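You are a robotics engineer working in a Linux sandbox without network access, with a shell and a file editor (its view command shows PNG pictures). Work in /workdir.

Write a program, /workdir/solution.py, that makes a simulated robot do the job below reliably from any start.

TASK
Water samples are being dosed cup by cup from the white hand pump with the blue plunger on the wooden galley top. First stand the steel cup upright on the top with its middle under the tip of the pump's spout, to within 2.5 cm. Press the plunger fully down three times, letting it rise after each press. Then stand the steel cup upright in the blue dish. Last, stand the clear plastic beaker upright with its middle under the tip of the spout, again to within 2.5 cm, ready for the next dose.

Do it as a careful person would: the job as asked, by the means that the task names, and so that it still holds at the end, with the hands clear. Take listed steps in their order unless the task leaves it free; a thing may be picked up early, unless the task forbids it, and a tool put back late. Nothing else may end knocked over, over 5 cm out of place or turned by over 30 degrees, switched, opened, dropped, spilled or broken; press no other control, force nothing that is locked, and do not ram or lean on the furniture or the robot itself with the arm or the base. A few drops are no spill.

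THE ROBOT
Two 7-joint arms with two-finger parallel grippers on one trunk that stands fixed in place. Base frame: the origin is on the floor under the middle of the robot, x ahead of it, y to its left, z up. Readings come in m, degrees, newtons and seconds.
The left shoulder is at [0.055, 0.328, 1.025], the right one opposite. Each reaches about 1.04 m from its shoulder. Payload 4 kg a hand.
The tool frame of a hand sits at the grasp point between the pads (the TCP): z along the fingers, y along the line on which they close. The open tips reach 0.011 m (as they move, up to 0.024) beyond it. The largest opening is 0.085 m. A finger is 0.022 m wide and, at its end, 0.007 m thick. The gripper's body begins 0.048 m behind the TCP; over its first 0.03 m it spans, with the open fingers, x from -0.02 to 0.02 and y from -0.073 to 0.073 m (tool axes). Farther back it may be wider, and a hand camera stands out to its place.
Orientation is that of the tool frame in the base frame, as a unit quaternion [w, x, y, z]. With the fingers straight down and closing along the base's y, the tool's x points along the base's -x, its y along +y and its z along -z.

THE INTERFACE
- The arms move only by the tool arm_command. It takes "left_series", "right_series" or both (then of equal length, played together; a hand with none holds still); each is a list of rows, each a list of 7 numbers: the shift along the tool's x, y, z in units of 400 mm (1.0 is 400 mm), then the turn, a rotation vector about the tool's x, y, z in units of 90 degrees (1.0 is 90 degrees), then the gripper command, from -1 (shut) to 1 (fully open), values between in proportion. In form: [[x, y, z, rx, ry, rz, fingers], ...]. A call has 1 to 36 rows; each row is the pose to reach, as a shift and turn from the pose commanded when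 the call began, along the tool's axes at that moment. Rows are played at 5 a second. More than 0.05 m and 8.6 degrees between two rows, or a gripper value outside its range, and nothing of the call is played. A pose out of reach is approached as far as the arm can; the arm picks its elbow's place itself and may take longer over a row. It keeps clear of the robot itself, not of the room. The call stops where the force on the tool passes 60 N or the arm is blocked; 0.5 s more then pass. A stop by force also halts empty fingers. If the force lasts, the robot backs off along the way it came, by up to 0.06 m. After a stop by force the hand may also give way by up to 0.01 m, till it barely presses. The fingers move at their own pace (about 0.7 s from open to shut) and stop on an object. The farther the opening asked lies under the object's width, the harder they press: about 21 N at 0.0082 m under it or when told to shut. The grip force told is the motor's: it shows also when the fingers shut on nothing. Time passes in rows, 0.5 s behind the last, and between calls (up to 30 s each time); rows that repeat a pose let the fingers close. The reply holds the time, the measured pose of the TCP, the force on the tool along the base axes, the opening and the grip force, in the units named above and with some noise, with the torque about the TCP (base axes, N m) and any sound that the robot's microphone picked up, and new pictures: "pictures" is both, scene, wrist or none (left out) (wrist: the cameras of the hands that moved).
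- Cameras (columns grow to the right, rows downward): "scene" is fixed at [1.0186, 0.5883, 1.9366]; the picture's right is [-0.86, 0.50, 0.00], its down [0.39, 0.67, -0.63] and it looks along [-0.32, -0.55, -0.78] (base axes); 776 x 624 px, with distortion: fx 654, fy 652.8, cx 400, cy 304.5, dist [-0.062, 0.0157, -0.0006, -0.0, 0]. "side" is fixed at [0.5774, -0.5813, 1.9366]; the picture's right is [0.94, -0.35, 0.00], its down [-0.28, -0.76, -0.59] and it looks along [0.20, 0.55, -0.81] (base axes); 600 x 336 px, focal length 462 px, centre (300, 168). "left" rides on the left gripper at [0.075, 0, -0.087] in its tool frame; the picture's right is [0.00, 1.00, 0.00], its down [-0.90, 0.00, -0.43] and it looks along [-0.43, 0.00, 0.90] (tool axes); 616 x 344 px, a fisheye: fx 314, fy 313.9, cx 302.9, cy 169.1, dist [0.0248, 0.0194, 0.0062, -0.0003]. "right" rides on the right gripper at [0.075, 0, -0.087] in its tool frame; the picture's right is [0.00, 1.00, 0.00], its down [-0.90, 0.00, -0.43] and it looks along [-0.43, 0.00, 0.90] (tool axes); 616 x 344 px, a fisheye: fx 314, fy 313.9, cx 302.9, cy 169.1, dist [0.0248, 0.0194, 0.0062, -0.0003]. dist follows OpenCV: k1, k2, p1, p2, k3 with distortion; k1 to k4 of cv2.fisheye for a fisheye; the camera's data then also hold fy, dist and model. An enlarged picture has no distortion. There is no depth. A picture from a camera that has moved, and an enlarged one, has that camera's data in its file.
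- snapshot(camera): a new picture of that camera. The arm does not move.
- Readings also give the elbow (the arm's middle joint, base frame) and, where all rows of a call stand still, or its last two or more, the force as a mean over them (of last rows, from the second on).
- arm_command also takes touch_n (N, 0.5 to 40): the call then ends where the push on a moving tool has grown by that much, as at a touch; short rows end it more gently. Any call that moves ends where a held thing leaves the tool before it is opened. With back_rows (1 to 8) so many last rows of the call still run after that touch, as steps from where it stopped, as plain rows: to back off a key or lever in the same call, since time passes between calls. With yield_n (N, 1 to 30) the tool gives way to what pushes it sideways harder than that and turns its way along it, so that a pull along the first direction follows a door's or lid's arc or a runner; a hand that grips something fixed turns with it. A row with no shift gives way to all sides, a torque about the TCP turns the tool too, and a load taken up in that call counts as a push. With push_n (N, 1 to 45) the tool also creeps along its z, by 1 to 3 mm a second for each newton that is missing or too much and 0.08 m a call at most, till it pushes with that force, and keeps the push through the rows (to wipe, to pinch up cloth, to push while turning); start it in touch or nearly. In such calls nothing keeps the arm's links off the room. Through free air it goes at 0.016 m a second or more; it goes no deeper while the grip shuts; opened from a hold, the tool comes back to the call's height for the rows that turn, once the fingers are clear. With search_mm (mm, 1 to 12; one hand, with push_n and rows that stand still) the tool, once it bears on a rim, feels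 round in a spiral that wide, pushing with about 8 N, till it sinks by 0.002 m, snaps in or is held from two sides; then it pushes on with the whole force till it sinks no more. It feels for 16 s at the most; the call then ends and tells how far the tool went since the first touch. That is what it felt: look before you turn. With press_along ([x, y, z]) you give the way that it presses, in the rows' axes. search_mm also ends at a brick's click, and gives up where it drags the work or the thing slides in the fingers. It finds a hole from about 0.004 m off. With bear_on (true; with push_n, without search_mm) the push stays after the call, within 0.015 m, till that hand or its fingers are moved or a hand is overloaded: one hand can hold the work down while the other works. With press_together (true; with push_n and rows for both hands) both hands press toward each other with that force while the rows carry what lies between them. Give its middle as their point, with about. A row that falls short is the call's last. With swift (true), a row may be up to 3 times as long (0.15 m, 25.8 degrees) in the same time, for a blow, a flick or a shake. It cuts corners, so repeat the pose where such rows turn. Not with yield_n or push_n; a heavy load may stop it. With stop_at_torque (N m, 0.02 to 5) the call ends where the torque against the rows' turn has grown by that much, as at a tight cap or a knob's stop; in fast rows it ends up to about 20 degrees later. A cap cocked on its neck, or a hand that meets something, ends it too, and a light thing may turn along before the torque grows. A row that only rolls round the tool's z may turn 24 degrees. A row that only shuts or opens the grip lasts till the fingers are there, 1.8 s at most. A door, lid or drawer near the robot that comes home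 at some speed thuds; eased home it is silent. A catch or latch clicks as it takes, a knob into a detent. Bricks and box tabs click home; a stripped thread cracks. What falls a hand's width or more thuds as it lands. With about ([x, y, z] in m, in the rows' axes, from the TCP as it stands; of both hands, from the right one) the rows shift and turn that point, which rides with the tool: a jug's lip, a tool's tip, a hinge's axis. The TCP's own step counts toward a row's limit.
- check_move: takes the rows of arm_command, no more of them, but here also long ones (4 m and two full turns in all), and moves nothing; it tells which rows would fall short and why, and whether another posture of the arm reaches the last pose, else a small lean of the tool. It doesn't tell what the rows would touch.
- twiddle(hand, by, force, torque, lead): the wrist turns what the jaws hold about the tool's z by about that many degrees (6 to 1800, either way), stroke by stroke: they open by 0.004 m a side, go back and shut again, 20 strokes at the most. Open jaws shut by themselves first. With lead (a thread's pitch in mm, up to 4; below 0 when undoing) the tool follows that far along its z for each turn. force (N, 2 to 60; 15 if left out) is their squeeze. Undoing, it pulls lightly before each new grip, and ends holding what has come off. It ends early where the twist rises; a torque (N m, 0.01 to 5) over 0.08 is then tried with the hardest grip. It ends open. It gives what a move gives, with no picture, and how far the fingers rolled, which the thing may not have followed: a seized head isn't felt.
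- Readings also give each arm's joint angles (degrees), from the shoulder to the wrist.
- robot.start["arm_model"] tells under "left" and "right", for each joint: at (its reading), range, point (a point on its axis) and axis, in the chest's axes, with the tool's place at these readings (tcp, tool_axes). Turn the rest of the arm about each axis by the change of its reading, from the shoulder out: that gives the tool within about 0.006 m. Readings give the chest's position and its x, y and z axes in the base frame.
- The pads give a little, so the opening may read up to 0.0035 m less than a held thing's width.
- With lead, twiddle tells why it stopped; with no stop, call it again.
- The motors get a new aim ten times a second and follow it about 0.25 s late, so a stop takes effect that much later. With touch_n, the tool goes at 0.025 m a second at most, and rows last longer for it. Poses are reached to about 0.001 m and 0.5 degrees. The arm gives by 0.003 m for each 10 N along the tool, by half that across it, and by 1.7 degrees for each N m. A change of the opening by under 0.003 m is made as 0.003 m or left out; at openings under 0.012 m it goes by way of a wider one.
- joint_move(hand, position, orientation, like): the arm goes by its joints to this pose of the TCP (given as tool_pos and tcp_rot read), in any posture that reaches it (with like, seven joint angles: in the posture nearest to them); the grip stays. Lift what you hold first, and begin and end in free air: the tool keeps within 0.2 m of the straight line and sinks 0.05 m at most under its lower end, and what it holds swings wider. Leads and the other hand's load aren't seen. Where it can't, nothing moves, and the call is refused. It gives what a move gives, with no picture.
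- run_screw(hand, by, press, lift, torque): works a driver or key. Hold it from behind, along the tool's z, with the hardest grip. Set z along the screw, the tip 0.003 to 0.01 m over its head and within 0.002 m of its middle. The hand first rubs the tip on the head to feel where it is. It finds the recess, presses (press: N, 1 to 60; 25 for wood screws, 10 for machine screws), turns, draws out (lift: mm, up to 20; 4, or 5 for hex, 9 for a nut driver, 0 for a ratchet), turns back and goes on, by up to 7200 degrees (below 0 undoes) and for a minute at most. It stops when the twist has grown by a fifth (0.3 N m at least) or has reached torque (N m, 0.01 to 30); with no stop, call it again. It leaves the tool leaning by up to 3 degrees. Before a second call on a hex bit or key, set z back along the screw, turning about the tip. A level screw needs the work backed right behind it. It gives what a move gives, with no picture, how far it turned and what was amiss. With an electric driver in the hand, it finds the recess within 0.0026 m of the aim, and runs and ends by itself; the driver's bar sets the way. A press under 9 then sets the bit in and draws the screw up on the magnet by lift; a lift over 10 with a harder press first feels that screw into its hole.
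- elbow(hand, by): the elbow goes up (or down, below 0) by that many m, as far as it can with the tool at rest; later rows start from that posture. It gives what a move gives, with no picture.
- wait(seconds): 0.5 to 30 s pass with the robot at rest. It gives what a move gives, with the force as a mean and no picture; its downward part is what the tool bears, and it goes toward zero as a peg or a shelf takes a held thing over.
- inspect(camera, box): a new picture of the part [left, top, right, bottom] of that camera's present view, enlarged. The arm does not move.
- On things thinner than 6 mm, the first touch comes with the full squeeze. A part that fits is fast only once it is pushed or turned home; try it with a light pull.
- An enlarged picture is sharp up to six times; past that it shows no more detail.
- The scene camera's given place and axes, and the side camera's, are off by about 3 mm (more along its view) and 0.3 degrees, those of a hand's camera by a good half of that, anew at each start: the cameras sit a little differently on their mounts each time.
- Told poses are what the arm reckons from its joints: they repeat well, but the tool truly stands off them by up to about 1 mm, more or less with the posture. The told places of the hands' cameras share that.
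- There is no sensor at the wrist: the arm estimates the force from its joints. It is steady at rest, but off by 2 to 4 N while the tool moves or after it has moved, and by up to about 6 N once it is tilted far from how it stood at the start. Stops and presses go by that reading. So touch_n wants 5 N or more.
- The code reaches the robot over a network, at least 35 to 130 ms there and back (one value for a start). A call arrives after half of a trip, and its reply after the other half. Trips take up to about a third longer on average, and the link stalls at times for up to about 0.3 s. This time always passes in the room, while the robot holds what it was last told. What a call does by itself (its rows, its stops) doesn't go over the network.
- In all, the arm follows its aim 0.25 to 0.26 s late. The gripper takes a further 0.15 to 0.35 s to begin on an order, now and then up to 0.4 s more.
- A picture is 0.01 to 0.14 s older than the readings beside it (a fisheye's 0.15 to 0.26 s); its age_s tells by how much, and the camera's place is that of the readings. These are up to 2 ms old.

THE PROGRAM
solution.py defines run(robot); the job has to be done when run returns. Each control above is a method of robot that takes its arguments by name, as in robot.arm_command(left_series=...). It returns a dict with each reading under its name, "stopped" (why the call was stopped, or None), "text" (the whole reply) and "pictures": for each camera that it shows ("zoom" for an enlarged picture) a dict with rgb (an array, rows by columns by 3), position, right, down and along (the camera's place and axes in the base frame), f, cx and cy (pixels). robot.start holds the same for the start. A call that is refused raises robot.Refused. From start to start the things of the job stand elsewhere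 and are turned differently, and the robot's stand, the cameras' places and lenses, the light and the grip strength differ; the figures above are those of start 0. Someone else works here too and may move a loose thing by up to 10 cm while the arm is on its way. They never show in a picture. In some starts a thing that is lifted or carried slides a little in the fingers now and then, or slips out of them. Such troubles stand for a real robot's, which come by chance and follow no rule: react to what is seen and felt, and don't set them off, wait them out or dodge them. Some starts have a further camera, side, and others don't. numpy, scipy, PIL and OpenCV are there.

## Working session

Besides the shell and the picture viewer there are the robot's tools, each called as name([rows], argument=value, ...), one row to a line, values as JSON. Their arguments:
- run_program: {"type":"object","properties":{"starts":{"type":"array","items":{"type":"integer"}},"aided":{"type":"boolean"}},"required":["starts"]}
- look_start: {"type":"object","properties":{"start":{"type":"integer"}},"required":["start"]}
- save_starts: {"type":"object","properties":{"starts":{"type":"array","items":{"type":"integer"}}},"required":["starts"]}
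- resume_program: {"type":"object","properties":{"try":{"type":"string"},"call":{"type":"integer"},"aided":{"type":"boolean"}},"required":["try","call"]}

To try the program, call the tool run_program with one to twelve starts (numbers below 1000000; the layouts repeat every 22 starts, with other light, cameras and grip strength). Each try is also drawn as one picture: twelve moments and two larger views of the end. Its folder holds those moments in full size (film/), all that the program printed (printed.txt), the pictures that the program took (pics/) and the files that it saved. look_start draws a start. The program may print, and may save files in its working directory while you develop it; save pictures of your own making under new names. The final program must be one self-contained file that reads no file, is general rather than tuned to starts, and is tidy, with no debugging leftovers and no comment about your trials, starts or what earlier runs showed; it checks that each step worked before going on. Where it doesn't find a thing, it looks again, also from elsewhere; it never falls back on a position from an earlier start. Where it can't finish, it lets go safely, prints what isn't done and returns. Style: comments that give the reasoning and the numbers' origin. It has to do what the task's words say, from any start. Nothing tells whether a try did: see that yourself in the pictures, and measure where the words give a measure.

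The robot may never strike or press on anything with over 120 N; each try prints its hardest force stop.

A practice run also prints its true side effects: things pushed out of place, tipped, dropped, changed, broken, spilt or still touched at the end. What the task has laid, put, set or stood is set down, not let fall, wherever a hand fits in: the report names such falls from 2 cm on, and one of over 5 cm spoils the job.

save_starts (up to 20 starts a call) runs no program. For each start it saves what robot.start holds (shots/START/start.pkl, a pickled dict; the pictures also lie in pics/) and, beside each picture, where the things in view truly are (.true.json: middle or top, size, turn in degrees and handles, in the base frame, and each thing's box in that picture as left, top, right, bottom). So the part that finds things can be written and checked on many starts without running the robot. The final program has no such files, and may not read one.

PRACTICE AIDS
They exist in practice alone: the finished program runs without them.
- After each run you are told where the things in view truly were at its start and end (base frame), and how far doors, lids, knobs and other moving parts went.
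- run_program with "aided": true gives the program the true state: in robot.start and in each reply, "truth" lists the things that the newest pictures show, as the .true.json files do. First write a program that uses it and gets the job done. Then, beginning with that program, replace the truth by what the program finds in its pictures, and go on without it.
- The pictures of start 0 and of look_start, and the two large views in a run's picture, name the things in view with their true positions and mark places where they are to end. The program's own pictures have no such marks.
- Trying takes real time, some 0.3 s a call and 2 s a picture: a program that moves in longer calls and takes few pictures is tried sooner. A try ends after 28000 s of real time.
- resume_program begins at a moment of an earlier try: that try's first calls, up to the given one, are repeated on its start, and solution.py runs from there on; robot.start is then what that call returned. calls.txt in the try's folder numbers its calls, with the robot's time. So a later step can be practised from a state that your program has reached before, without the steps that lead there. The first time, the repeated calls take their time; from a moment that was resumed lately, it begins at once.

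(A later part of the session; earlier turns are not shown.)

```bash
cd /workdir && ls && wc -l src/* && cat src/00_head.py src/aided_eyes.py src/dev_tail.py
```

```text
cam.py
crops.py
kin.py
mont.py
pics
runs
shots
solution.py
src
start0
summ.py
t1.py
t2.py
t3.py
t4.py
t5.py
t6.py
tplan.py
v
   69 src/00_head.py
  464 src/30_plan.py
   97 src/40_arm.py
  152 src/50_job.py
   24 src/aided_eyes.py
   22 src/dev_tail.py
  828 total
"""Dose a steel cup at the galley pump, stand it in the dish, and put the beaker under the spout.

Things are found by fitting their known outlines to the pictures. The spout leaves no room for a
hand above a vessel, so both are taken from the side, with the fingers dipped and the hand's camera
on top. Every move is first played through on a model of the arm, the hand and what is on the top.

Lengths are in m, angles in radians. A "stance" of the hand is [x, y, z, heading, dip].
"""
import itertools
from dataclasses import dataclass

import cv2
import numpy as np
from scipy import ndimage
from scipy.spatial.transform import Rotation

# Sizes of the furniture and the things, measured in enlarged pictures.
TOP_Z = 0.900                          # the galley top over the floor
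TOP_HALF = np.array([0.39, 0.24])      # half its length and depth
CAP_R, CAP_Z, CAP_THICK = 0.0225, 1.095, 0.016
STROKE = 0.030                         # the plunger's travel
BARREL_R, BARREL_Z = 0.020, 1.035
PLATE_HALF, PLATE_Z = 0.035, 0.906     # the pump's square foot
SPOUT_R = 0.0065
SPOUT = np.array([[0.020, 1.016], [0.085, 1.030], [0.094, 1.025], [0.100, 1.011]])  # (out, z)
DISH_HALF, DISH_Z, DISH_FLOOR = np.array([0.06, 0.08]), 0.935, 0.003


@dataclass(frozen=True)
class Vessel:
    """A slightly conical cup: the radii of its foot and rim, and its height."""
    name: str
    foot: float
    rim: float
    height: float


CUP = Vessel("steel cup", 0.030, 0.036, 0.080)
BEAKER = Vessel("clear beaker", 0.032, 0.040, 0.075)
DISH, PUMP, TOP = "blue dish", "pump", "galley top"


class GiveUp(Exception):
    """The job can't be carried on safely."""


def unit(angle):
    return np.stack([np.cos(angle), np.sin(angle)], -1)


def bearing(vector):
    return np.arctan2(vector[1], vector[0])


def wrap(angle):
    return (angle + np.pi) % (2 * np.pi) - np.pi


def length(vectors):
    return np.linalg.norm(vectors, axis=-1)


def to_local(points, pose):
    """The x and y of points in the frame of a pose [x, y, turn] on the top."""
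    return (points[..., :2] - pose[:2]) @ unit(np.array([pose[2], pose[2] + np.pi / 2])).T


def spout_tip(pump):
    return pump[:2] + SPOUT[-1, 0] * unit(pump[2])

import pickle
np.set_printoptions(precision=4,suppress=True,linewidth=170)
def places_of(things):
    th={t['name']:t for t in things}; P={}
    for n,k in [('steel cup',CUP),('mixing beaker',BEAKER),('weighing dish',DISH)]:
        if n in th: P[k]=np.r_[th[n]['centre'][:2],np.radians(th[n]['yaw'])]
    if 'galley top' in th:
        P[TOP]=np.r_[th['galley top']['top'][:2],np.radians(th['galley top']['yaw'])]
        if 'galley pump plunger' in th: P[PUMP]=np.r_[th['galley pump plunger']['centre'][:2],P[TOP][2]-np.pi/2]
    return P
class Eyes:
    def __init__(s,robot): s.robot=robot; s.places={}; s.n=0
    def survey(s): s.places.update(places_of(s.robot.start['truth']))
    def look(s,arm,needed,held=None):
        r=s.robot.snapshot(camera=arm.side); r2=s.robot.snapshot(camera='scene') if arm.stance[2]>1.15 else None
        T={t['name']:t for t in r['truth']+(r2['truth'] if r2 else [])}
        new=places_of(T.values())
        for k in new:
            if k!=held and length(new[k][:2]-s.places[k][:2])>0.004: print('   MOVED',k,s.places[k],new[k])
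        s.places.update(new)
        print('   look',s.n,[(n[:5],t['centre'],t.get('tilt',t.get('now'))) for n,t in T.items() if n in [{CUP:'steel cup',BEAKER:'mixing beaker',PUMP:'galley pump plunger',DISH:'weighing dish'}[k] for k in needed or [PUMP]]])
        pics=dict(r['pictures']); pics.update(r2['pictures'] if r2 else {})
        pickle.dump(dict(pics=pics,truth=list(T.values()),stance=arm.stance,pose=arm.pose,side=arm.side,held=held and held.name,needed=[getattr(k,'name',k) for k in needed],width=arm.width,posture=arm.posture),open(f'look{s.n:03d}.pkl','wb')); s.n+=1

np.set_printoptions(precision=4,suppress=True,linewidth=170)
_note=Arm.note
def _n(self,reply):
    _note(self,reply); h=self.side
    if reply['time']>0:
        extra=[l for l in reply['text'].split('\n') if 'leant' in l or 'short' in l or 'heard' in l or ('stopped' in l)]
        print('  t',reply['time'],h[0],reply[h+'_tool_pos'],'F',reply[h+'_ft_force'],'w',reply[h+'_width'],reply[h+'_grip_force'],'q',np.round(reply[h+'_joint angles']).astype(int),'el',np.round(reply[h+'_elbow'],2),*extra)
Arm.note=_n
def _wrap(cls,name,fmt):
    f=getattr(cls,name)
    def g(self,*a,**k):
        r=f(self,*a,**k); print('#',name,fmt(a,r)); return r
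    setattr(cls,name,g)
def _desc(a,p):
    if p is None: return 'NONE'
    return f'{p.arm.side} dip {np.degrees((p.approach or p.enter)[0][4]):.0f} head {[round(float(np.degrees(x[-1][3]))) for x in (p.approach,p.enter) if x]} lift {max([c[2] for c in p.carry]+[0])-TOP_Z-GRIP_HEIGHT:.3f} cost {p.cost:.2f} q {np.degrees(p.posture).round()}'
_wrap(Planner,'delivery',_desc)
_b=Job.begin
def _begin(self,plan): print('# begin',_desc(None,plan)); return _b(self,plan)
Job.begin=_begin
_wrap(Planner,'detour',lambda a,r:r)
```

```bash
cd /workdir && cat src/30_plan.py
```

```text
# ------------------------------------------------------------------------------------ planning

GRIP_HEIGHT = 0.052    # over a vessel's foot: above its centre of mass, so that it hangs upright
GRIP_SHORT = 0.002     # the TCP stays short of the axis: the beaker's rim then clears the palm
NEAR = 0.065           # so far back along the fingers, the open tips are clear of a vessel
HOVER_BACK, HOVER_Z = 0.13, 1.16       # over the plunger's height, with the target in view
SKIM = 0.011           # lift under the spout, whose tip is only 0.024 over the cup's rim
LIFTS = (0.02, 0.05, 0.105)            # to clear the bare top, the dish's wall, the other vessel
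DIPS = np.radians([30, 42, 20])        # usual; steep, over a neighbour; flat, for a long reach
MARGIN = 0.007         # the least gap that a plan may leave; things are known to about 0.003
OVERHANG = 0.085       # what stands beside the galley isn't mapped: keep within this of its ends
FOLDED, STRETCHED = 0.27, 0.727        # shoulder to wrist, with the elbow at 139 and 17 degrees
WRIST_BACK = 0.31      # from the TCP to the wrist joint

# The open hand as balls (x, y, z, radius) in the tool frame: fingers, knuckles and palm on both
# sides, the housing up to the wrist, and the camera with its mount.
HAND = np.array(
    [[0, s * y, z, r] for s in (-1, 1) for y, z, r in (
        (0.046, 0.004, 0.012), (0.052, -0.020, 0.014), (0.058, -0.042, 0.017),
        (0.053, -0.065, 0.022), (0.020, -0.068, 0.022), (0.030, -0.095, 0.035))]
    + [[0, 0, -z, 0.046] for z in (0.12, 0.16, 0.20, 0.25, 0.31)]
    + [[0.075, 0, -0.105, 0.03], [0.06, 0.025, -0.165, 0.03], [0.06, -0.025, -0.165, 0.03]])
LINK_R = 0.05


def tool_axes(stances):
    """The tool's axes as columns: z along the heading and dipped, x (the camera's side) up."""
    heading, dip = stances[..., 3], stances[..., 4:5]
    ahead = np.concatenate([unit(heading), np.zeros_like(dip)], -1)
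    z = ahead * np.cos(dip) - np.sin(dip) * [0, 0, 1]
    x = ahead * np.sin(dip) + np.cos(dip) * [0, 0, 1]
    return np.stack([x, np.cross(z, x), z], -1)


def shifted(stance, ahead=0.0, up=0.0):
    return stance + np.r_[ahead * unit(stance[3]), up, 0, 0]


def grip_stance(spot, floor, heading, dip):
    return shifted(np.r_[spot[:2], floor + GRIP_HEIGHT, heading, dip], -GRIP_SHORT)


def near_stance(stance):
    return shifted(stance, -NEAR * np.cos(stance[4]), NEAR * np.sin(stance[4]))


def hover_stance(stance):
    return shifted(stance, -HOVER_BACK, HOVER_Z - stance[2])


def densify(stances, step=0.015):
    """Stances along the straight lines between the given ones; 4 degrees count as 0.015 m."""
    path = [stances[0]]
    for goal in stances[1:]:
        change = goal - path[-1]
        change[3] = wrap(change[3])
        count = max(1, int(np.ceil(max(length(change[:3]), 0.215 * abs(change[3:]).max()) / step)))
        path.extend(path[-1] + np.outer(np.arange(1, count + 1) / count, change))


def hand_balls(tcp, axes):
    return tcp[..., None, :] + HAND[:, :3] @ np.swapaxes(axes, -1, -2)


def segment_distance(points, a, b):
    along = np.clip((points - a) @ (b - a) / ((b - a) @ (b - a)), 0, 1)
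    return length(points - a - along[..., None] * (b - a))


def prism_distance(points, beside, top):
    """Distance to an upright solid, from the distance beside its outline and its top's height."""
    above = points[..., 2] - top
    outside = np.hypot(np.maximum(beside, 0), np.maximum(above, 0))
    return outside + np.minimum(np.maximum(beside, above), 0)


def thing_distance(points, thing, pose):
    if thing == DISH:
        beside = (abs(to_local(points, pose)) - DISH_HALF).max(-1)
        return prism_distance(points, abs(beside + 0.0015) - 0.0015, DISH_Z)     # a 0.003 wall
    radial = length(points[..., :2] - pose[:2])
    if thing != PUMP:
        return prism_distance(points, radial - thing.rim, TOP_Z + DISH_FLOOR + thing.height)
    tube = np.c_[pose[:2] + np.outer(SPOUT[:, 0], unit(pose[2])), SPOUT[:, 1]]
    plate = (abs(to_local(points, pose)) - PLATE_HALF).max(-1)
    return np.min([prism_distance(points, radial - CAP_R, CAP_Z),
                   prism_distance(points, plate, PLATE_Z + 0.005),       # with its bolt heads
                   *(segment_distance(points, a, b) - SPOUT_R for a, b in zip(tube, tube[1:]))], 0)


def on_top(spot, top, inset):
    return bool((abs(to_local(spot, top)) <= TOP_HALF - inset).all())


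class Chain:
    """One arm's kinematics, from the model that the robot gives; works on batches of postures."""

    def __init__(self, start, side):
        model = start["arm_model"][side]
        chest, origin = np.array(start["chest axes"]), np.array(start["chest position"])
        self.at, self.limits = np.radians(model["at"]), np.radians(model["range"])
        self.points = np.array(model["point"]) @ chest + origin
        self.axes = np.array(model["axis"]) @ chest
        self.axes /= length(self.axes)[:, None]
        self.tcp = np.array(model["tcp"]) @ chest + origin
        self.tool = (np.array(model["tool_axes"]) @ chest).T
        self.shoulder = np.r_[self.points[0, :2], self.points[1, 2]]
        self.skew = np.cross(np.eye(3), self.axes[:, None])

    def forward(self, postures):
        """TCP, tool axes, and each joint's point and axis."""
        angle = (postures - self.at)[..., None, None]
        turns = np.eye(3) + np.sin(angle) * self.skew + (1 - np.cos(angle)) * self.skew @ self.skew
        frame, shift = np.tile(np.eye(3), (len(postures), 1, 1)), np.zeros((len(postures), 3))
        points, axes = [], []
        for joint in range(7):
            points.append(frame @ self.points[joint] + shift)
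            axes.append(frame @ self.axes[joint])
            frame = frame @ turns[:, joint]
            shift = points[-1] - frame @ self.points[joint]
        return frame @ self.tcp + shift, frame @ self.tool, np.stack(points, 1), np.stack(axes, 1)

    def solve(self, postures, stance, rounds):
        """Least-motion steps to a stance: in slow rows the arm picks its posture the same way."""
        wanted = tool_axes(stance)
        for _ in range(rounds):
            tcp, tool, points, axes = self.forward(postures)
            twist = 0.5 * np.cross(tool, wanted, axis=-2).sum(-1)
            error = np.c_[stance[:3] - tcp, WRIST_BACK * twist]
            jacobian = np.concatenate([np.cross(axes, tcp[:, None] - points), WRIST_BACK * axes], 2)
            square = np.swapaxes(jacobian, 1, 2) @ jacobian + 1e-5 * np.eye(6)
            step = (jacobian @ np.linalg.solve(square, error[..., None]))[..., 0]
            postures = postures + step / np.maximum(1, abs(step).max(1, keepdims=True) / 0.3)
        return postures, length(error) + length(tool[..., 0] - wanted[:, 0]) * 0.02

    def postures_at(self, stance):
        """Elbow-up postures for a stance, with the elbow swung and the wrist bent either way."""
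        wrist = stance[:3] - WRIST_BACK * tool_axes(stance)[:, 2]
        sign = np.sign(self.axes[0, 2])
        base = sign * bearing(wrist - self.shoulder)
        seeds = [[base + 0.6 * sign * swing, 0.45, swing, 1.6, roll, bend, -roll]
                 for swing in (-1.2, -0.6, 0, 0.6, 1.2) for roll in (-0.8, 0.8)
                 for bend in (-0.6, 0.6)]
        postures, error = self.solve(np.array(seeds), stance, 25)
        return postures[error < 1e-3]

    def track(self, postures, path):
        """The postures along a path, for each first one, and the worst miss of each."""
        trail, worst = [], 0
        for stance in path:
            postures, error = self.solve(postures, stance, 3)
            trail.append(postures)
            worst = np.maximum(worst, error)
        return np.stack(trail, 1), worst

    def balls(self, postures):
        """Balls along the upper arm and the forearm, then those of the hand, and their radii."""
        tcp, tool, points, _ = self.forward(postures)
        links = [points[:, a] + share * (points[:, b] - points[:, a])
                 for a, b in ((1, 3), (3, 5)) for share in (0.4, 0.7, 1.0)]
        return (np.concatenate([np.stack(links, 1), hand_balls(tcp, tool)], 1),
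                np.r_[[LINK_R] * len(links), HAND[:, 3]])


@dataclass
class Goal:
    """Where a vessel is to stand: under the spout (PUMP), in the DISH, or at a spot of the TOP."""
    kind: str
    spot: np.ndarray = None

    def place(self, places):
        if self.kind == TOP:
            return self.spot
        return spout_tip(places[PUMP]) if self.kind == PUMP else places[DISH][:2]

    def floor(self):
        return TOP_Z + DISH_FLOOR * (self.kind == DISH)


@dataclass
class Plan:
    """A way for one arm: its posture at the first stance, and the stances of each leg."""
    arm: "Arm"
    posture: np.ndarray
    approach: list
    carry: list
    enter: list
    cost: float


class Planner:
    """Chooses arm, posture, headings and route for things at the given places."""

    def __init__(self, arms, places):
        self.arms, self.places = arms, places

    def gaps(self, arm, points, skip=()):
        """Distances to the things, the top, the bounds beside it, the mast and the other arm."""
        gaps = [thing_distance(points, thing, pose) for thing, pose in self.places.items()
                if thing != TOP and thing not in skip]
        # The robot's mast stands between the shoulders; its parts get a berth of 0.04.
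        gaps.append(length(points[..., :2]) - 0.08)
        for other in self.arms:
            if other is not arm:
                centres, radii = other.idle_balls()
                gaps.append((length(points[..., None, :] - centres) - radii).min(-1) - 0.04)
        if TOP not in skip:
            gaps += [points[..., 2] - TOP_Z, self.inside(points)]
        return np.min(gaps, 0)

    def inside(self, points):
        return TOP_HALF[0] + OVERHANG - abs(to_local(points, self.places[TOP])[..., 0])

    def hand_gap(self, arm, stances, skip):
        """The hand's least gap along some stances; below zero also where they're out of reach."""
        path = densify(stances)
        balls = hand_balls(path[:, :3], tool_axes(path))
        reach = length(path[:, :3] - WRIST_BACK * tool_axes(path)[..., 2] - arm.chain.shoulder)
        if reach.min() < FOLDED or reach.max() > STRETCHED:
            return -1.0
        return (self.gaps(arm, balls, skip) - HAND[:, 3]).min()

    def load_gap(self, arm, stances, vessel):
        """The least gap of the hand and of the vessel that it holds."""
        gap = self.hand_gap(arm, stances, [vessel])
        if gap < 0:
            return gap
        path = densify(stances)
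        around = unit(np.linspace(0, 2 * np.pi, 16, endpoint=False))
        skin = np.vstack([np.c_[around * np.interp(share, [0, 1], [vessel.foot, vessel.rim]),
                                np.full(16, share * vessel.height - GRIP_HEIGHT)]
                          for share in (0, 0.4, 1)])
        return min(gap, self.gaps(arm, path[:, None, :3] + skin, [vessel, TOP]).min())

    def under_spout(self, spot):
        return length(spot[:2] - spout_tip(self.places[PUMP])) < NEAR

    def reluctance(self, arm):
        """The arm nearer to the pump does everything that it can do well."""
        nearest = min(self.arms, key=lambda a: length(a.chain.shoulder[:2] - self.places[PUMP][:2]))
        return 0.0 if arm is nearest else 2.5

    def headings(self, arm, spot):
        """Headings to try, each with a cost that grows off the line from the shoulder."""
        straight = bearing(spot[:2] - arm.chain.shoulder[:2])
        return [(straight + off, 0.5 * off ** 2) for off in np.radians(np.arange(-90, 91, 10))]

    def spout_doors(self, arm, stance, vessel):
        """The best way in under the spout at skimming height: from the front or from a side."""
        low = shifted(stance, up=SKIM)
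        ways = []
        for off in np.radians([0, -40, 40, -80, 80]):
            door = low + np.r_[(NEAR + 0.005) * unit(self.places[PUMP][2] + off), 0, 0, 0]
            gap = self.load_gap(arm, [shifted(door, up=0.04), door, low], vessel)
            ways.append((min(gap, 0.012) - 0.001 * abs(wrap(self.places[PUMP][2] + off - stance[3]
                                                            - np.pi)), gap, [door, low]))
        return max(ways, key=lambda way: way[0])[1:]

    @staticmethod
    def tightness(gap):
        """Cost of a gap: none from 0.03 m on, as much as a heading 115 degrees off at MARGIN."""
        return 2.0 * (max(0.03 - gap, 0) / (0.03 - MARGIN)) ** 2

    def picks(self, arm, vessel, dip):
        """Ways to take a vessel, as (cost, stances that approach, stances that leave)."""
        spot = self.places[vessel]
        floor = TOP_Z + DISH_FLOOR * in_dish(spot, self.places[DISH], 0)
        for heading, cost in self.headings(arm, spot):
            grip = grip_stance(spot, floor, heading, dip)
            approach = [hover_stance(grip), near_stance(grip), grip]
            gap, leave = self.hand_gap(arm, approach, [vessel]), [shifted(grip, up=SKIM)]
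            cost += self.tightness(gap)
            if gap >= MARGIN and self.under_spout(spot):
                gap, leave = self.spout_doors(arm, grip, vessel)
            if gap >= MARGIN:
                yield cost, approach, leave[::-1]

    def drops(self, arm, vessel, dip, goal):
        """Ways to set a vessel down, as (cost, stances from the last look to the goal)."""
        centre = goal.place(self.places)
        # The dish is 0.042 wider than the cup: 0.012 of that may be spent on a long reach.
        for short, (heading, cost) in itertools.product(
                (0, 0.012) if goal.kind == DISH else (0,), self.headings(arm, centre)):
            stand = shifted(grip_stance(centre, goal.floor(), heading, dip), -short)
            gap = self.hand_gap(arm, [stand, near_stance(stand), hover_stance(stand)], [vessel])
            if gap < MARGIN:
                continue
            cost += self.tightness(gap) + 80 * short
            if goal.kind == PUMP:
                gap, enter = self.spout_doors(arm, stand, vessel)
            else:
                enter = [shifted(stand, up=LIFTS[goal.kind == DISH])]
                gap = self.load_gap(arm, [enter[0], stand], vessel)
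            if gap >= MARGIN:
                yield cost, enter + [stand]

    def route(self, arm, vessel, start, end):
        """The lowest clear way for a held vessel, straight or by one bend, and always over wood."""
        across = np.r_[unit(bearing(end - start) + np.pi / 2), 0, 0, 0]
        for lift, bend in itertools.product(LIFTS, (0, 0.06, -0.06, 0.12, -0.12)):
            z = max(TOP_Z + GRIP_HEIGHT + lift, end[2])
            first, last = np.r_[start[:2], z, start[3:]], np.r_[end[:2], z, end[3:]]
            middle = (first + last) / 2 + bend * across
            middle[3] = first[3] + wrap(last[3] - first[3]) / 2
            if bend and not on_top(middle, self.places[TOP], 0.05):
                continue
            # A tight start or end is no fault of the route; between them it keeps a wider gap.
            ends = min(self.load_gap(arm, [stance], vessel) for stance in (first, last))
            if (self.load_gap(arm, [start, first], vessel) >= MARGIN / 2
                    and self.load_gap(arm, [last, end], vessel) >= MARGIN
                    and self.load_gap(arm, [first, middle, last], vessel)
                    >= np.clip(ends - 0.002, MARGIN, 0.016)):
                return [first, middle, last, end], 6 * lift + 2 * abs(bend)
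        return None, np.inf

    def strain(self, arm, postures, stances):
        """For each first posture, the cost of the arm's motion; infinite where it won't do."""
        trail, miss = arm.chain.track(postures, densify(stances))
        flat = trail.reshape(-1, 7)
        balls = arm.chain.balls(flat)[0][:, :6]
        gap = (self.gaps(arm, balls) - LINK_R).reshape(len(trail), -1).min(1)
        sag = (arm.chain.shoulder[2] - balls[:, 2, 2]).reshape(len(trail), -1).max(1)
        room = np.minimum(trail - arm.chain.limits[:, 0], arm.chain.limits[:, 1] - trail)
        room[..., 3] *= 2          # the elbow's angle is fixed by the reach and doesn't drift
        steps = abs(np.diff(trail, axis=1)).max(2)
        # Near a straight wrist the joints race and the arm swings its elbow in its own way.
        straight = abs(trail[..., 5]).min(1)
        good = ((miss < 0.002) & (gap > MARGIN) & (sag < -0.05) & (steps.max(1) < 0.25)
                & (room.min((1, 2)) > np.radians(8)) & (straight > np.radians(7)))
        cost = (0.15 * steps.sum(1) + 3 * np.maximum(0.35 - straight, 0)
                + 20 * np.maximum(0.06 - gap, 0) + np.maximum(0.5 - room.min((1, 2)), 0))
        return np.where(good, cost, np.inf)

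    def swing(self, arm, posture):
        """The postures by which the arm gets to another through free air, or None."""
        now = arm.posture
        balls, radii = arm.chain.balls(now[None])
        # A part that starts outside the bounds may stay as far out, but go no farther.
        excused = np.minimum(self.inside(balls[0]) - radii - 0.015, 0)
        raised = (now + posture) / 2 - [0, 0.15, 0, 0.15, 0, 0, 0]
        for middle in ((now + posture) / 2, raised):
            line = np.vstack([np.linspace(now, middle, 15), np.linspace(middle, posture, 15)])
            balls, radii = arm.chain.balls(line)
            gaps = np.minimum(self.gaps(arm, balls, [TOP]), balls[..., 2] - TOP_Z - 0.05) - radii
            if (gaps >= np.minimum(gaps[0] - 0.005, 0.02)).all() and \
                    (self.inside(balls) - radii >= excused).all():
                return [middle, posture]
        return None

    def best_posture(self, arm, stances):
        """The cheapest posture to begin these stances in that the arm can get to, and its cost."""
        postures = arm.chain.postures_at(stances[0])
        if len(postures):
            costs = self.strain(arm, postures, stances) + 0.1 * abs(postures - arm.posture).max(1)
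            for index in np.argsort(costs):
                if np.isfinite(costs[index]) and self.swing(arm, postures[index]):
                    return postures[index], costs[index]
        return None, np.inf

    def transfer(self, vessel, goal, wanted=5):
        """The best of the first few workable plans to take a vessel to a goal, or None."""
        options = []
        for arm, (rank, dip) in itertools.product(self.arms, enumerate(DIPS)):
            picks = list(self.picks(arm, vessel, dip))
            drops = list(self.drops(arm, vessel, dip, goal)) if picks else []
            extra = 0.5 * (rank > 0) + self.reluctance(arm)
            options += [(pick[0] + drop[0] + extra, arm, pick, drop)
                        for pick in picks for drop in drops]
        plans = []
        for cost, arm, (_, approach, leave), (_, enter) in shortlist(options):
            route, detour = self.route(arm, vessel, leave[-1], enter[0])
            if route:
                away = [near_stance(enter[-1]), hover_stance(enter[-1])]
                posture, strain = self.best_posture(arm, approach + leave + route + enter + away)
                if posture is not None:
                    plans.append(Plan(arm, posture, approach, leave + route, enter,
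                                      cost + detour + strain))
            if len(plans) == wanted:
                break
        return min(plans, key=lambda plan: plan.cost, default=None)

    def delivery(self, arm, vessel, goal):
        """A plan from where the arm stands with the vessel in its hand, or None."""
        now = arm.stance
        leave = [now]
        if self.under_spout(now) and now[2] < TOP_Z + GRIP_HEIGHT + LIFTS[0]:
            leave += self.spout_doors(arm, shifted(now, up=-SKIM), vessel)[1][:1]
        options = [(cost + 0.3 * abs(wrap(enter[0][3] - now[3])), enter)
                   for cost, enter in self.drops(arm, vessel, now[4], goal)]
        for cost, enter in shortlist(options):
            route, _ = self.route(arm, vessel, leave[-1], enter[0])
            away = [near_stance(enter[-1]), hover_stance(enter[-1])]
            if route and np.isfinite(
                    self.strain(arm, arm.posture[None], leave + route + enter + away)[0]):
                return Plan(arm, arm.posture, [], leave + route, enter, cost)
        return None

    def pressing(self):
        """A plan whose stances are: watching cup and plunger, over the cap, and at full depth."""
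        pump, plans = self.places[PUMP], []
        for arm, dip in itertools.product(self.arms, DIPS):
            for heading, cost in self.headings(arm, pump)[5:-5]:
                over = shifted(press_stance(pump, heading, dip), up=PRESS_CLEAR)
                deep = shifted(over, up=-PRESS_CLEAR - STROKE)
                watch = shifted(over, -0.2, HOVER_Z - over[2])
                if self.hand_gap(arm, [watch, over, deep], [PUMP]) >= MARGIN:
                    cost += abs(dip - DIPS[0]) + self.reluctance(arm)
                    plans.append((cost, arm, [watch, over, deep]))
        for cost, arm, stances in shortlist(plans):
            posture, _ = self.best_posture(arm, stances + stances[1::-1])
            if posture is not None:
                return Plan(arm, posture, stances, [], [], cost)
        return None

    def free_spots(self, vessel):
        """Spots of the top with room for a hand all round, the nearest to the vessel first."""
        top = self.places[TOP]
        grid = np.array(list(itertools.product(np.arange(-0.3, 0.31, 0.05), (-0.15, -0.05, 0.05))))
        spots = top[:2] + grid @ unit(np.array([top[2], top[2] + np.pi / 2]))
        points = np.c_[spots, np.full(len(spots), TOP_Z)]
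        room = np.min([thing_distance(points, thing, pose) for thing, pose in self.places.items()
                       if thing not in (TOP, vessel)]
                      + [length(spots - spout_tip(self.places[PUMP])) - 0.1], 0)
        spots = spots[room > 0.09]
        return spots[np.argsort(length(spots - self.places[vessel][:2]))]

    def detour(self, vessel, goal):
        """Where no plan leads to the goal: a vessel to move first, and the free spot for it.

        The other vessel is moved if it is what's in the way. Otherwise this one is set down on
        the way, to be taken again at another angle or by the other arm.
        """
        other = BEAKER if vessel == CUP else CUP
        cleared = {thing: pose for thing, pose in self.places.items() if thing != other}
        in_the_way = other in self.places and Planner(self.arms, cleared).transfer(vessel, goal, 1)
        for mover in [other, vessel] if in_the_way else [vessel, other]:
            if mover not in self.places or (mover == CUP and vessel == BEAKER):
                continue           # the dosed cup stays in its dish
            for spot in self.free_spots(mover)[:16]:
                after = Planner(self.arms, {**self.places, mover: np.r_[spot, 0]})
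                if after.transfer(vessel, goal, 1) and self.transfer(mover, Goal(TOP, spot), 1):
                    return mover, Goal(TOP, spot)
        return None


def shortlist(options, most=60):
    return sorted(options, key=lambda option: option[0])[:most]


def in_dish(spot, dish, inset):
    return bool((abs(to_local(spot, dish)) <= DISH_HALF - inset).all())


PRESS_CLEAR = 0.015    # the fingertips' gap over the raised plunger


def press_stance(pump, heading, dip):
    """The stance at which the lower edge of the shut fingertips touches the cap's middle."""
    stance = np.r_[pump[:2], CAP_Z, heading, dip]
    edge = tool_axes(stance) @ [-0.011, 0, 0.024]      # half a finger's width; the shut tips' reach
    return stance - np.r_[edge, 0, 0]
```

```bash
cd /workdir && cat src/40_arm.py src/50_job.py
```

```text
# -------------------------------------------------------------------------------------- moving

class Upset(Exception):
    """A step didn't go as planned; the hand is to be cleared and the step planned anew."""


class Arm:
    """One arm of the robot, moved by stances and postures."""

    def __init__(self, robot, side):
        self.robot, self.side = robot, side
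        self.chain = Chain(robot.start, side)
        self.fingers = 1.0
        self.stance = None                 # none until the arm has left the posture it began in
        self.note(robot.start)
        self.aim = self.pose
        self.idle = self.posture
        # Out of the other arm's way, the hand hangs over the place where it began.
        heading = bearing(self.pose[0] - self.chain.shoulder)
        self.rest = np.r_[self.pose[0][:2], HOVER_Z, heading, np.radians(70)]

    def note(self, reply):
        def read(name):
            return np.array(reply[f"{self.side}_{name}"], float)
        self.pose = read("tool_pos"), Rotation.from_quat(np.roll(read("tcp_rot"), -1)).as_matrix()
        self.posture = np.radians(read("joint angles"))
        self.force, self.width = read("ft_force"), float(read("width"))
        self.stopped, self.heard = reply["stopped"], str(reply.get("heard", ""))

    def idle_balls(self):
        centres, radii = self.chain.balls(self.idle[None])
        return centres[0], radii

    def settle_aim(self):
        """After a stop or a miss, go on from where the tool really is."""
        position, axes = self.aim = self.pose
        self.stance = np.r_[position, bearing(axes[:, 2]), np.arcsin(-axes[2, 2])]

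    def swing(self, postures, stance):
        """Go by the joints, in pieces of 40 degrees at most, so as to keep to the checked line."""
        for posture in postures:
            start = self.posture
            count = int(np.ceil(abs(posture - start).max() / np.radians(40) - 0.01))
            for piece in np.linspace(start, posture, count + 1)[1:]:
                tcp, tool, _, _ = self.chain.forward(piece[None])
                self.note(self.robot.joint_move(
                    hand=self.side, position=tcp[0].tolist(), like=np.degrees(piece).tolist(),
                    orientation=np.roll(Rotation.from_matrix(tool[0]).as_quat(), 1).tolist()))
                self.settle_aim()
                if self.stopped:
                    raise Upset(self.stopped)
        self.move([stance])

    def play(self, stances, **options):
        """One call with these stances as its rows; they count from the pose last commanded."""
        position, axes = self.aim
        wanted = tool_axes(stances)
        rows = np.c_[(stances[:, :3] - position) @ axes / 0.4,
                     Rotation.from_matrix(axes.T @ wanted).as_rotvec() / (np.pi / 2),
                     np.full(len(stances), self.fingers)]
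        self.note(self.robot.arm_command(**{f"{self.side}_series": rows.tolist()}, **options))
        self.aim, self.stance = (stances[-1, :3], wanted[-1]), stances[-1]
        if self.stopped:
            self.settle_aim()

    def move(self, stances, speed=0.15):
        """Straight moves that each start and end gently, with no joint over 35 degrees a second."""
        rows, posture, start = [], self.posture, self.stance
        for goal in stances:
            path = densify([start, goal], 0.01)
            trail = self.chain.track(posture[None], path)[0][0]
            effort = np.max([length(np.diff(path[:, :3], axis=0)) / (speed / 5),
                             abs(np.diff(path[:, 3:], axis=0)).max(1) / np.radians(6),
                             abs(np.diff(trail, axis=0)).max(1) / np.radians(7)], 0) + 1e-6
            count = int(np.ceil(effort.sum() * np.pi / 2))
            eased = effort.sum() * (1 - np.cos(np.linspace(0, np.pi, count + 1)[1:])) / 2
            rows += zip(*(np.interp(eased, np.r_[0, effort.cumsum()], part) for part in path.T))
            posture, start = trail[-1], path[-1]
        for chunk in np.array_split(np.array(rows), -(-len(rows) // 36)):
            self.play(chunk)
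            if self.stopped:
                raise Upset(self.stopped)
        if length(self.pose[0] - self.aim[0]) > 0.01:
            self.settle_aim()
            raise Upset("the arm fell short")

    def feel(self, goal, force):
        """Go straight to a stance at 0.015 m a second, or to a touch; tells whether it touched."""
        self.play(densify([self.stance, goal], 0.003)[1:37], touch_n=force)
        return bool(self.stopped)

    def set_fingers(self, fingers):
        if fingers != self.fingers:
            self.fingers = fingers
            self.play(np.array([self.stance] * 3))


# ------------------------------------------------------------------------------------- the job

PRESSES = 3
ATTEMPTS = 8           # tries at one step, with those spent on a thing that was moved
MOVED = 0.012          # a thing seen farther than this from its place calls for a new plan
PLACED = 0.012         # half of what the task allows under the spout


class Job:
    def __init__(self, robot):
        self.arms = [Arm(robot, side) for side in ("right", "left")]
        self.eyes = Eyes(robot)
        self.places = self.eyes.places
        self.planner = Planner(self.arms, self.places)
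        self.active = None                 # the arm that is out over the top
        self.holding = None
        self.presses = 0

    def run(self):
        self.eyes.survey()
        self.bring(CUP, Goal(PUMP))
        self.pump()
        self.bring(CUP, Goal(DISH))
        self.bring(BEAKER, Goal(PUMP))

    def stands_at(self, vessel, goal):
        spot = self.places[vessel]
        if goal.kind == DISH:
            return in_dish(spot, self.places[DISH], vessel.rim)
        return length(spot[:2] - goal.place(self.places)) < PLACED

    def look(self, needed):
        """Look from the working hand; tells whether everything is where the plan has it."""
        before = dict(self.places)
        self.eyes.look(self.active, needed, self.holding)
        moved = [thing for thing in before if thing != self.holding
                 and length(self.places[thing][:2] - before[thing][:2]) > MOVED]
        return not moved

    def begin(self, plan):
        arm = plan.arm
        if self.active not in (None, arm):
            self.retire()
        self.active = arm
        way = self.planner.swing(arm, plan.posture)
        arm.swing(way, plan.approach[0])

    def retire(self):
        arm = self.active
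        posture, _ = self.planner.best_posture(arm, [arm.rest, arm.rest])
        arm.swing(self.planner.swing(arm, posture), arm.rest)
        arm.idle = arm.posture

    def bring(self, vessel, goal):
        for _ in range(ATTEMPTS):
            if self.stands_at(vessel, goal):
                return
            mover, target = vessel, goal
            plan = self.planner.transfer(vessel, goal)
            if plan is None:
                detour = self.planner.detour(vessel, goal)
                if detour is None:
                    raise GiveUp(f"no clear way to take the {vessel.name} to the {goal.kind}")
                mover, target = detour
                plan = self.planner.transfer(mover, target)
            try:
                if self.take(mover, plan):
                    self.deliver(mover, target)
            except Upset as upset:
                print(f"Moving the {mover.name}: {upset}")
                self.clear_hand()
                self.look([mover])
        raise GiveUp(f"the {vessel.name} could not be stood at the {goal.kind}")

    def take(self, vessel, plan):
        arm, planned = plan.arm, plan.approach[-1]

        def grip():
            return grip_stance(self.places[vessel], planned[2] - GRIP_HEIGHT, *planned[3:])

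        self.begin(plan)
        arm.set_fingers(1.0)
        if not self.look([vessel]):
            return False
        arm.move([near_stance(grip())])
        if not self.look([vessel]):
            arm.move([plan.approach[0]])
            return False
        arm.move([near_stance(grip()), grip()], 0.05)
        self.look([vessel])
        arm.set_fingers(-1.0)
        if not 2 * vessel.foot - 0.008 < arm.width < 2 * vessel.rim + 0.002:
            raise Upset(f"the fingers closed to {arm.width:.3f} m")
        self.holding = vessel
        return True

    def deliver(self, vessel, goal):
        arm = self.active
        for _ in range(ATTEMPTS):
            plan = self.planner.delivery(arm, vessel, goal)
            if plan is None:
                raise Upset("no clear way on from here")
            arm.move(plan.carry[:-2], 0.1)
            if not self.look([vessel]):
                continue
            arm.move(plan.carry[-2:], 0.1)
            if self.look([vessel]):
                break
        stand = plan.enter[-1]
        arm.move(plan.enter[:-1], 0.05)
        self.look([vessel])
        arm.move([shifted(stand, up=0.008)], 0.05)
        if not arm.feel(shifted(stand, up=-0.012), 6):
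            raise Upset("no touch")
        arm.set_fingers(1.0)
        self.holding = None
        self.places[vessel] = np.r_[goal.place(self.places), 0]
        arm.move([near_stance(arm.stance)], 0.06)
        self.look([vessel])
        arm.move([hover_stance(stand)])
        self.look([vessel])

    def clear_hand(self):
        arm = self.active
        arm.set_fingers(1.0)
        self.holding = None
        arm.move([near_stance(arm.stance), hover_stance(arm.stance)], 0.08)

    def pump(self):
        plan = self.planner.pressing()
        arm = plan.arm
        self.begin(plan)
        arm.set_fingers(-1.0)
        watch, over, deep = plan.approach
        while self.presses < PRESSES:
            self.look([CUP, PUMP])
            arm.move([over])
            self.look([])
            rest = arm.force[2]
            arm.play(np.vstack([densify([over, shifted(deep, up=-0.024)], 0.008)[1:], [shifted(deep, up=-0.024)] * 3]))
            print('press', arm.pose[0] - deep[:3], arm.force[2] - rest, arm.heard)
            self.look([])
            arm.move([over], 0.08)
            arm.move([watch])
            self.presses += 1
        self.look([CUP, PUMP])


def run(robot):
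    Job(robot).run()
```

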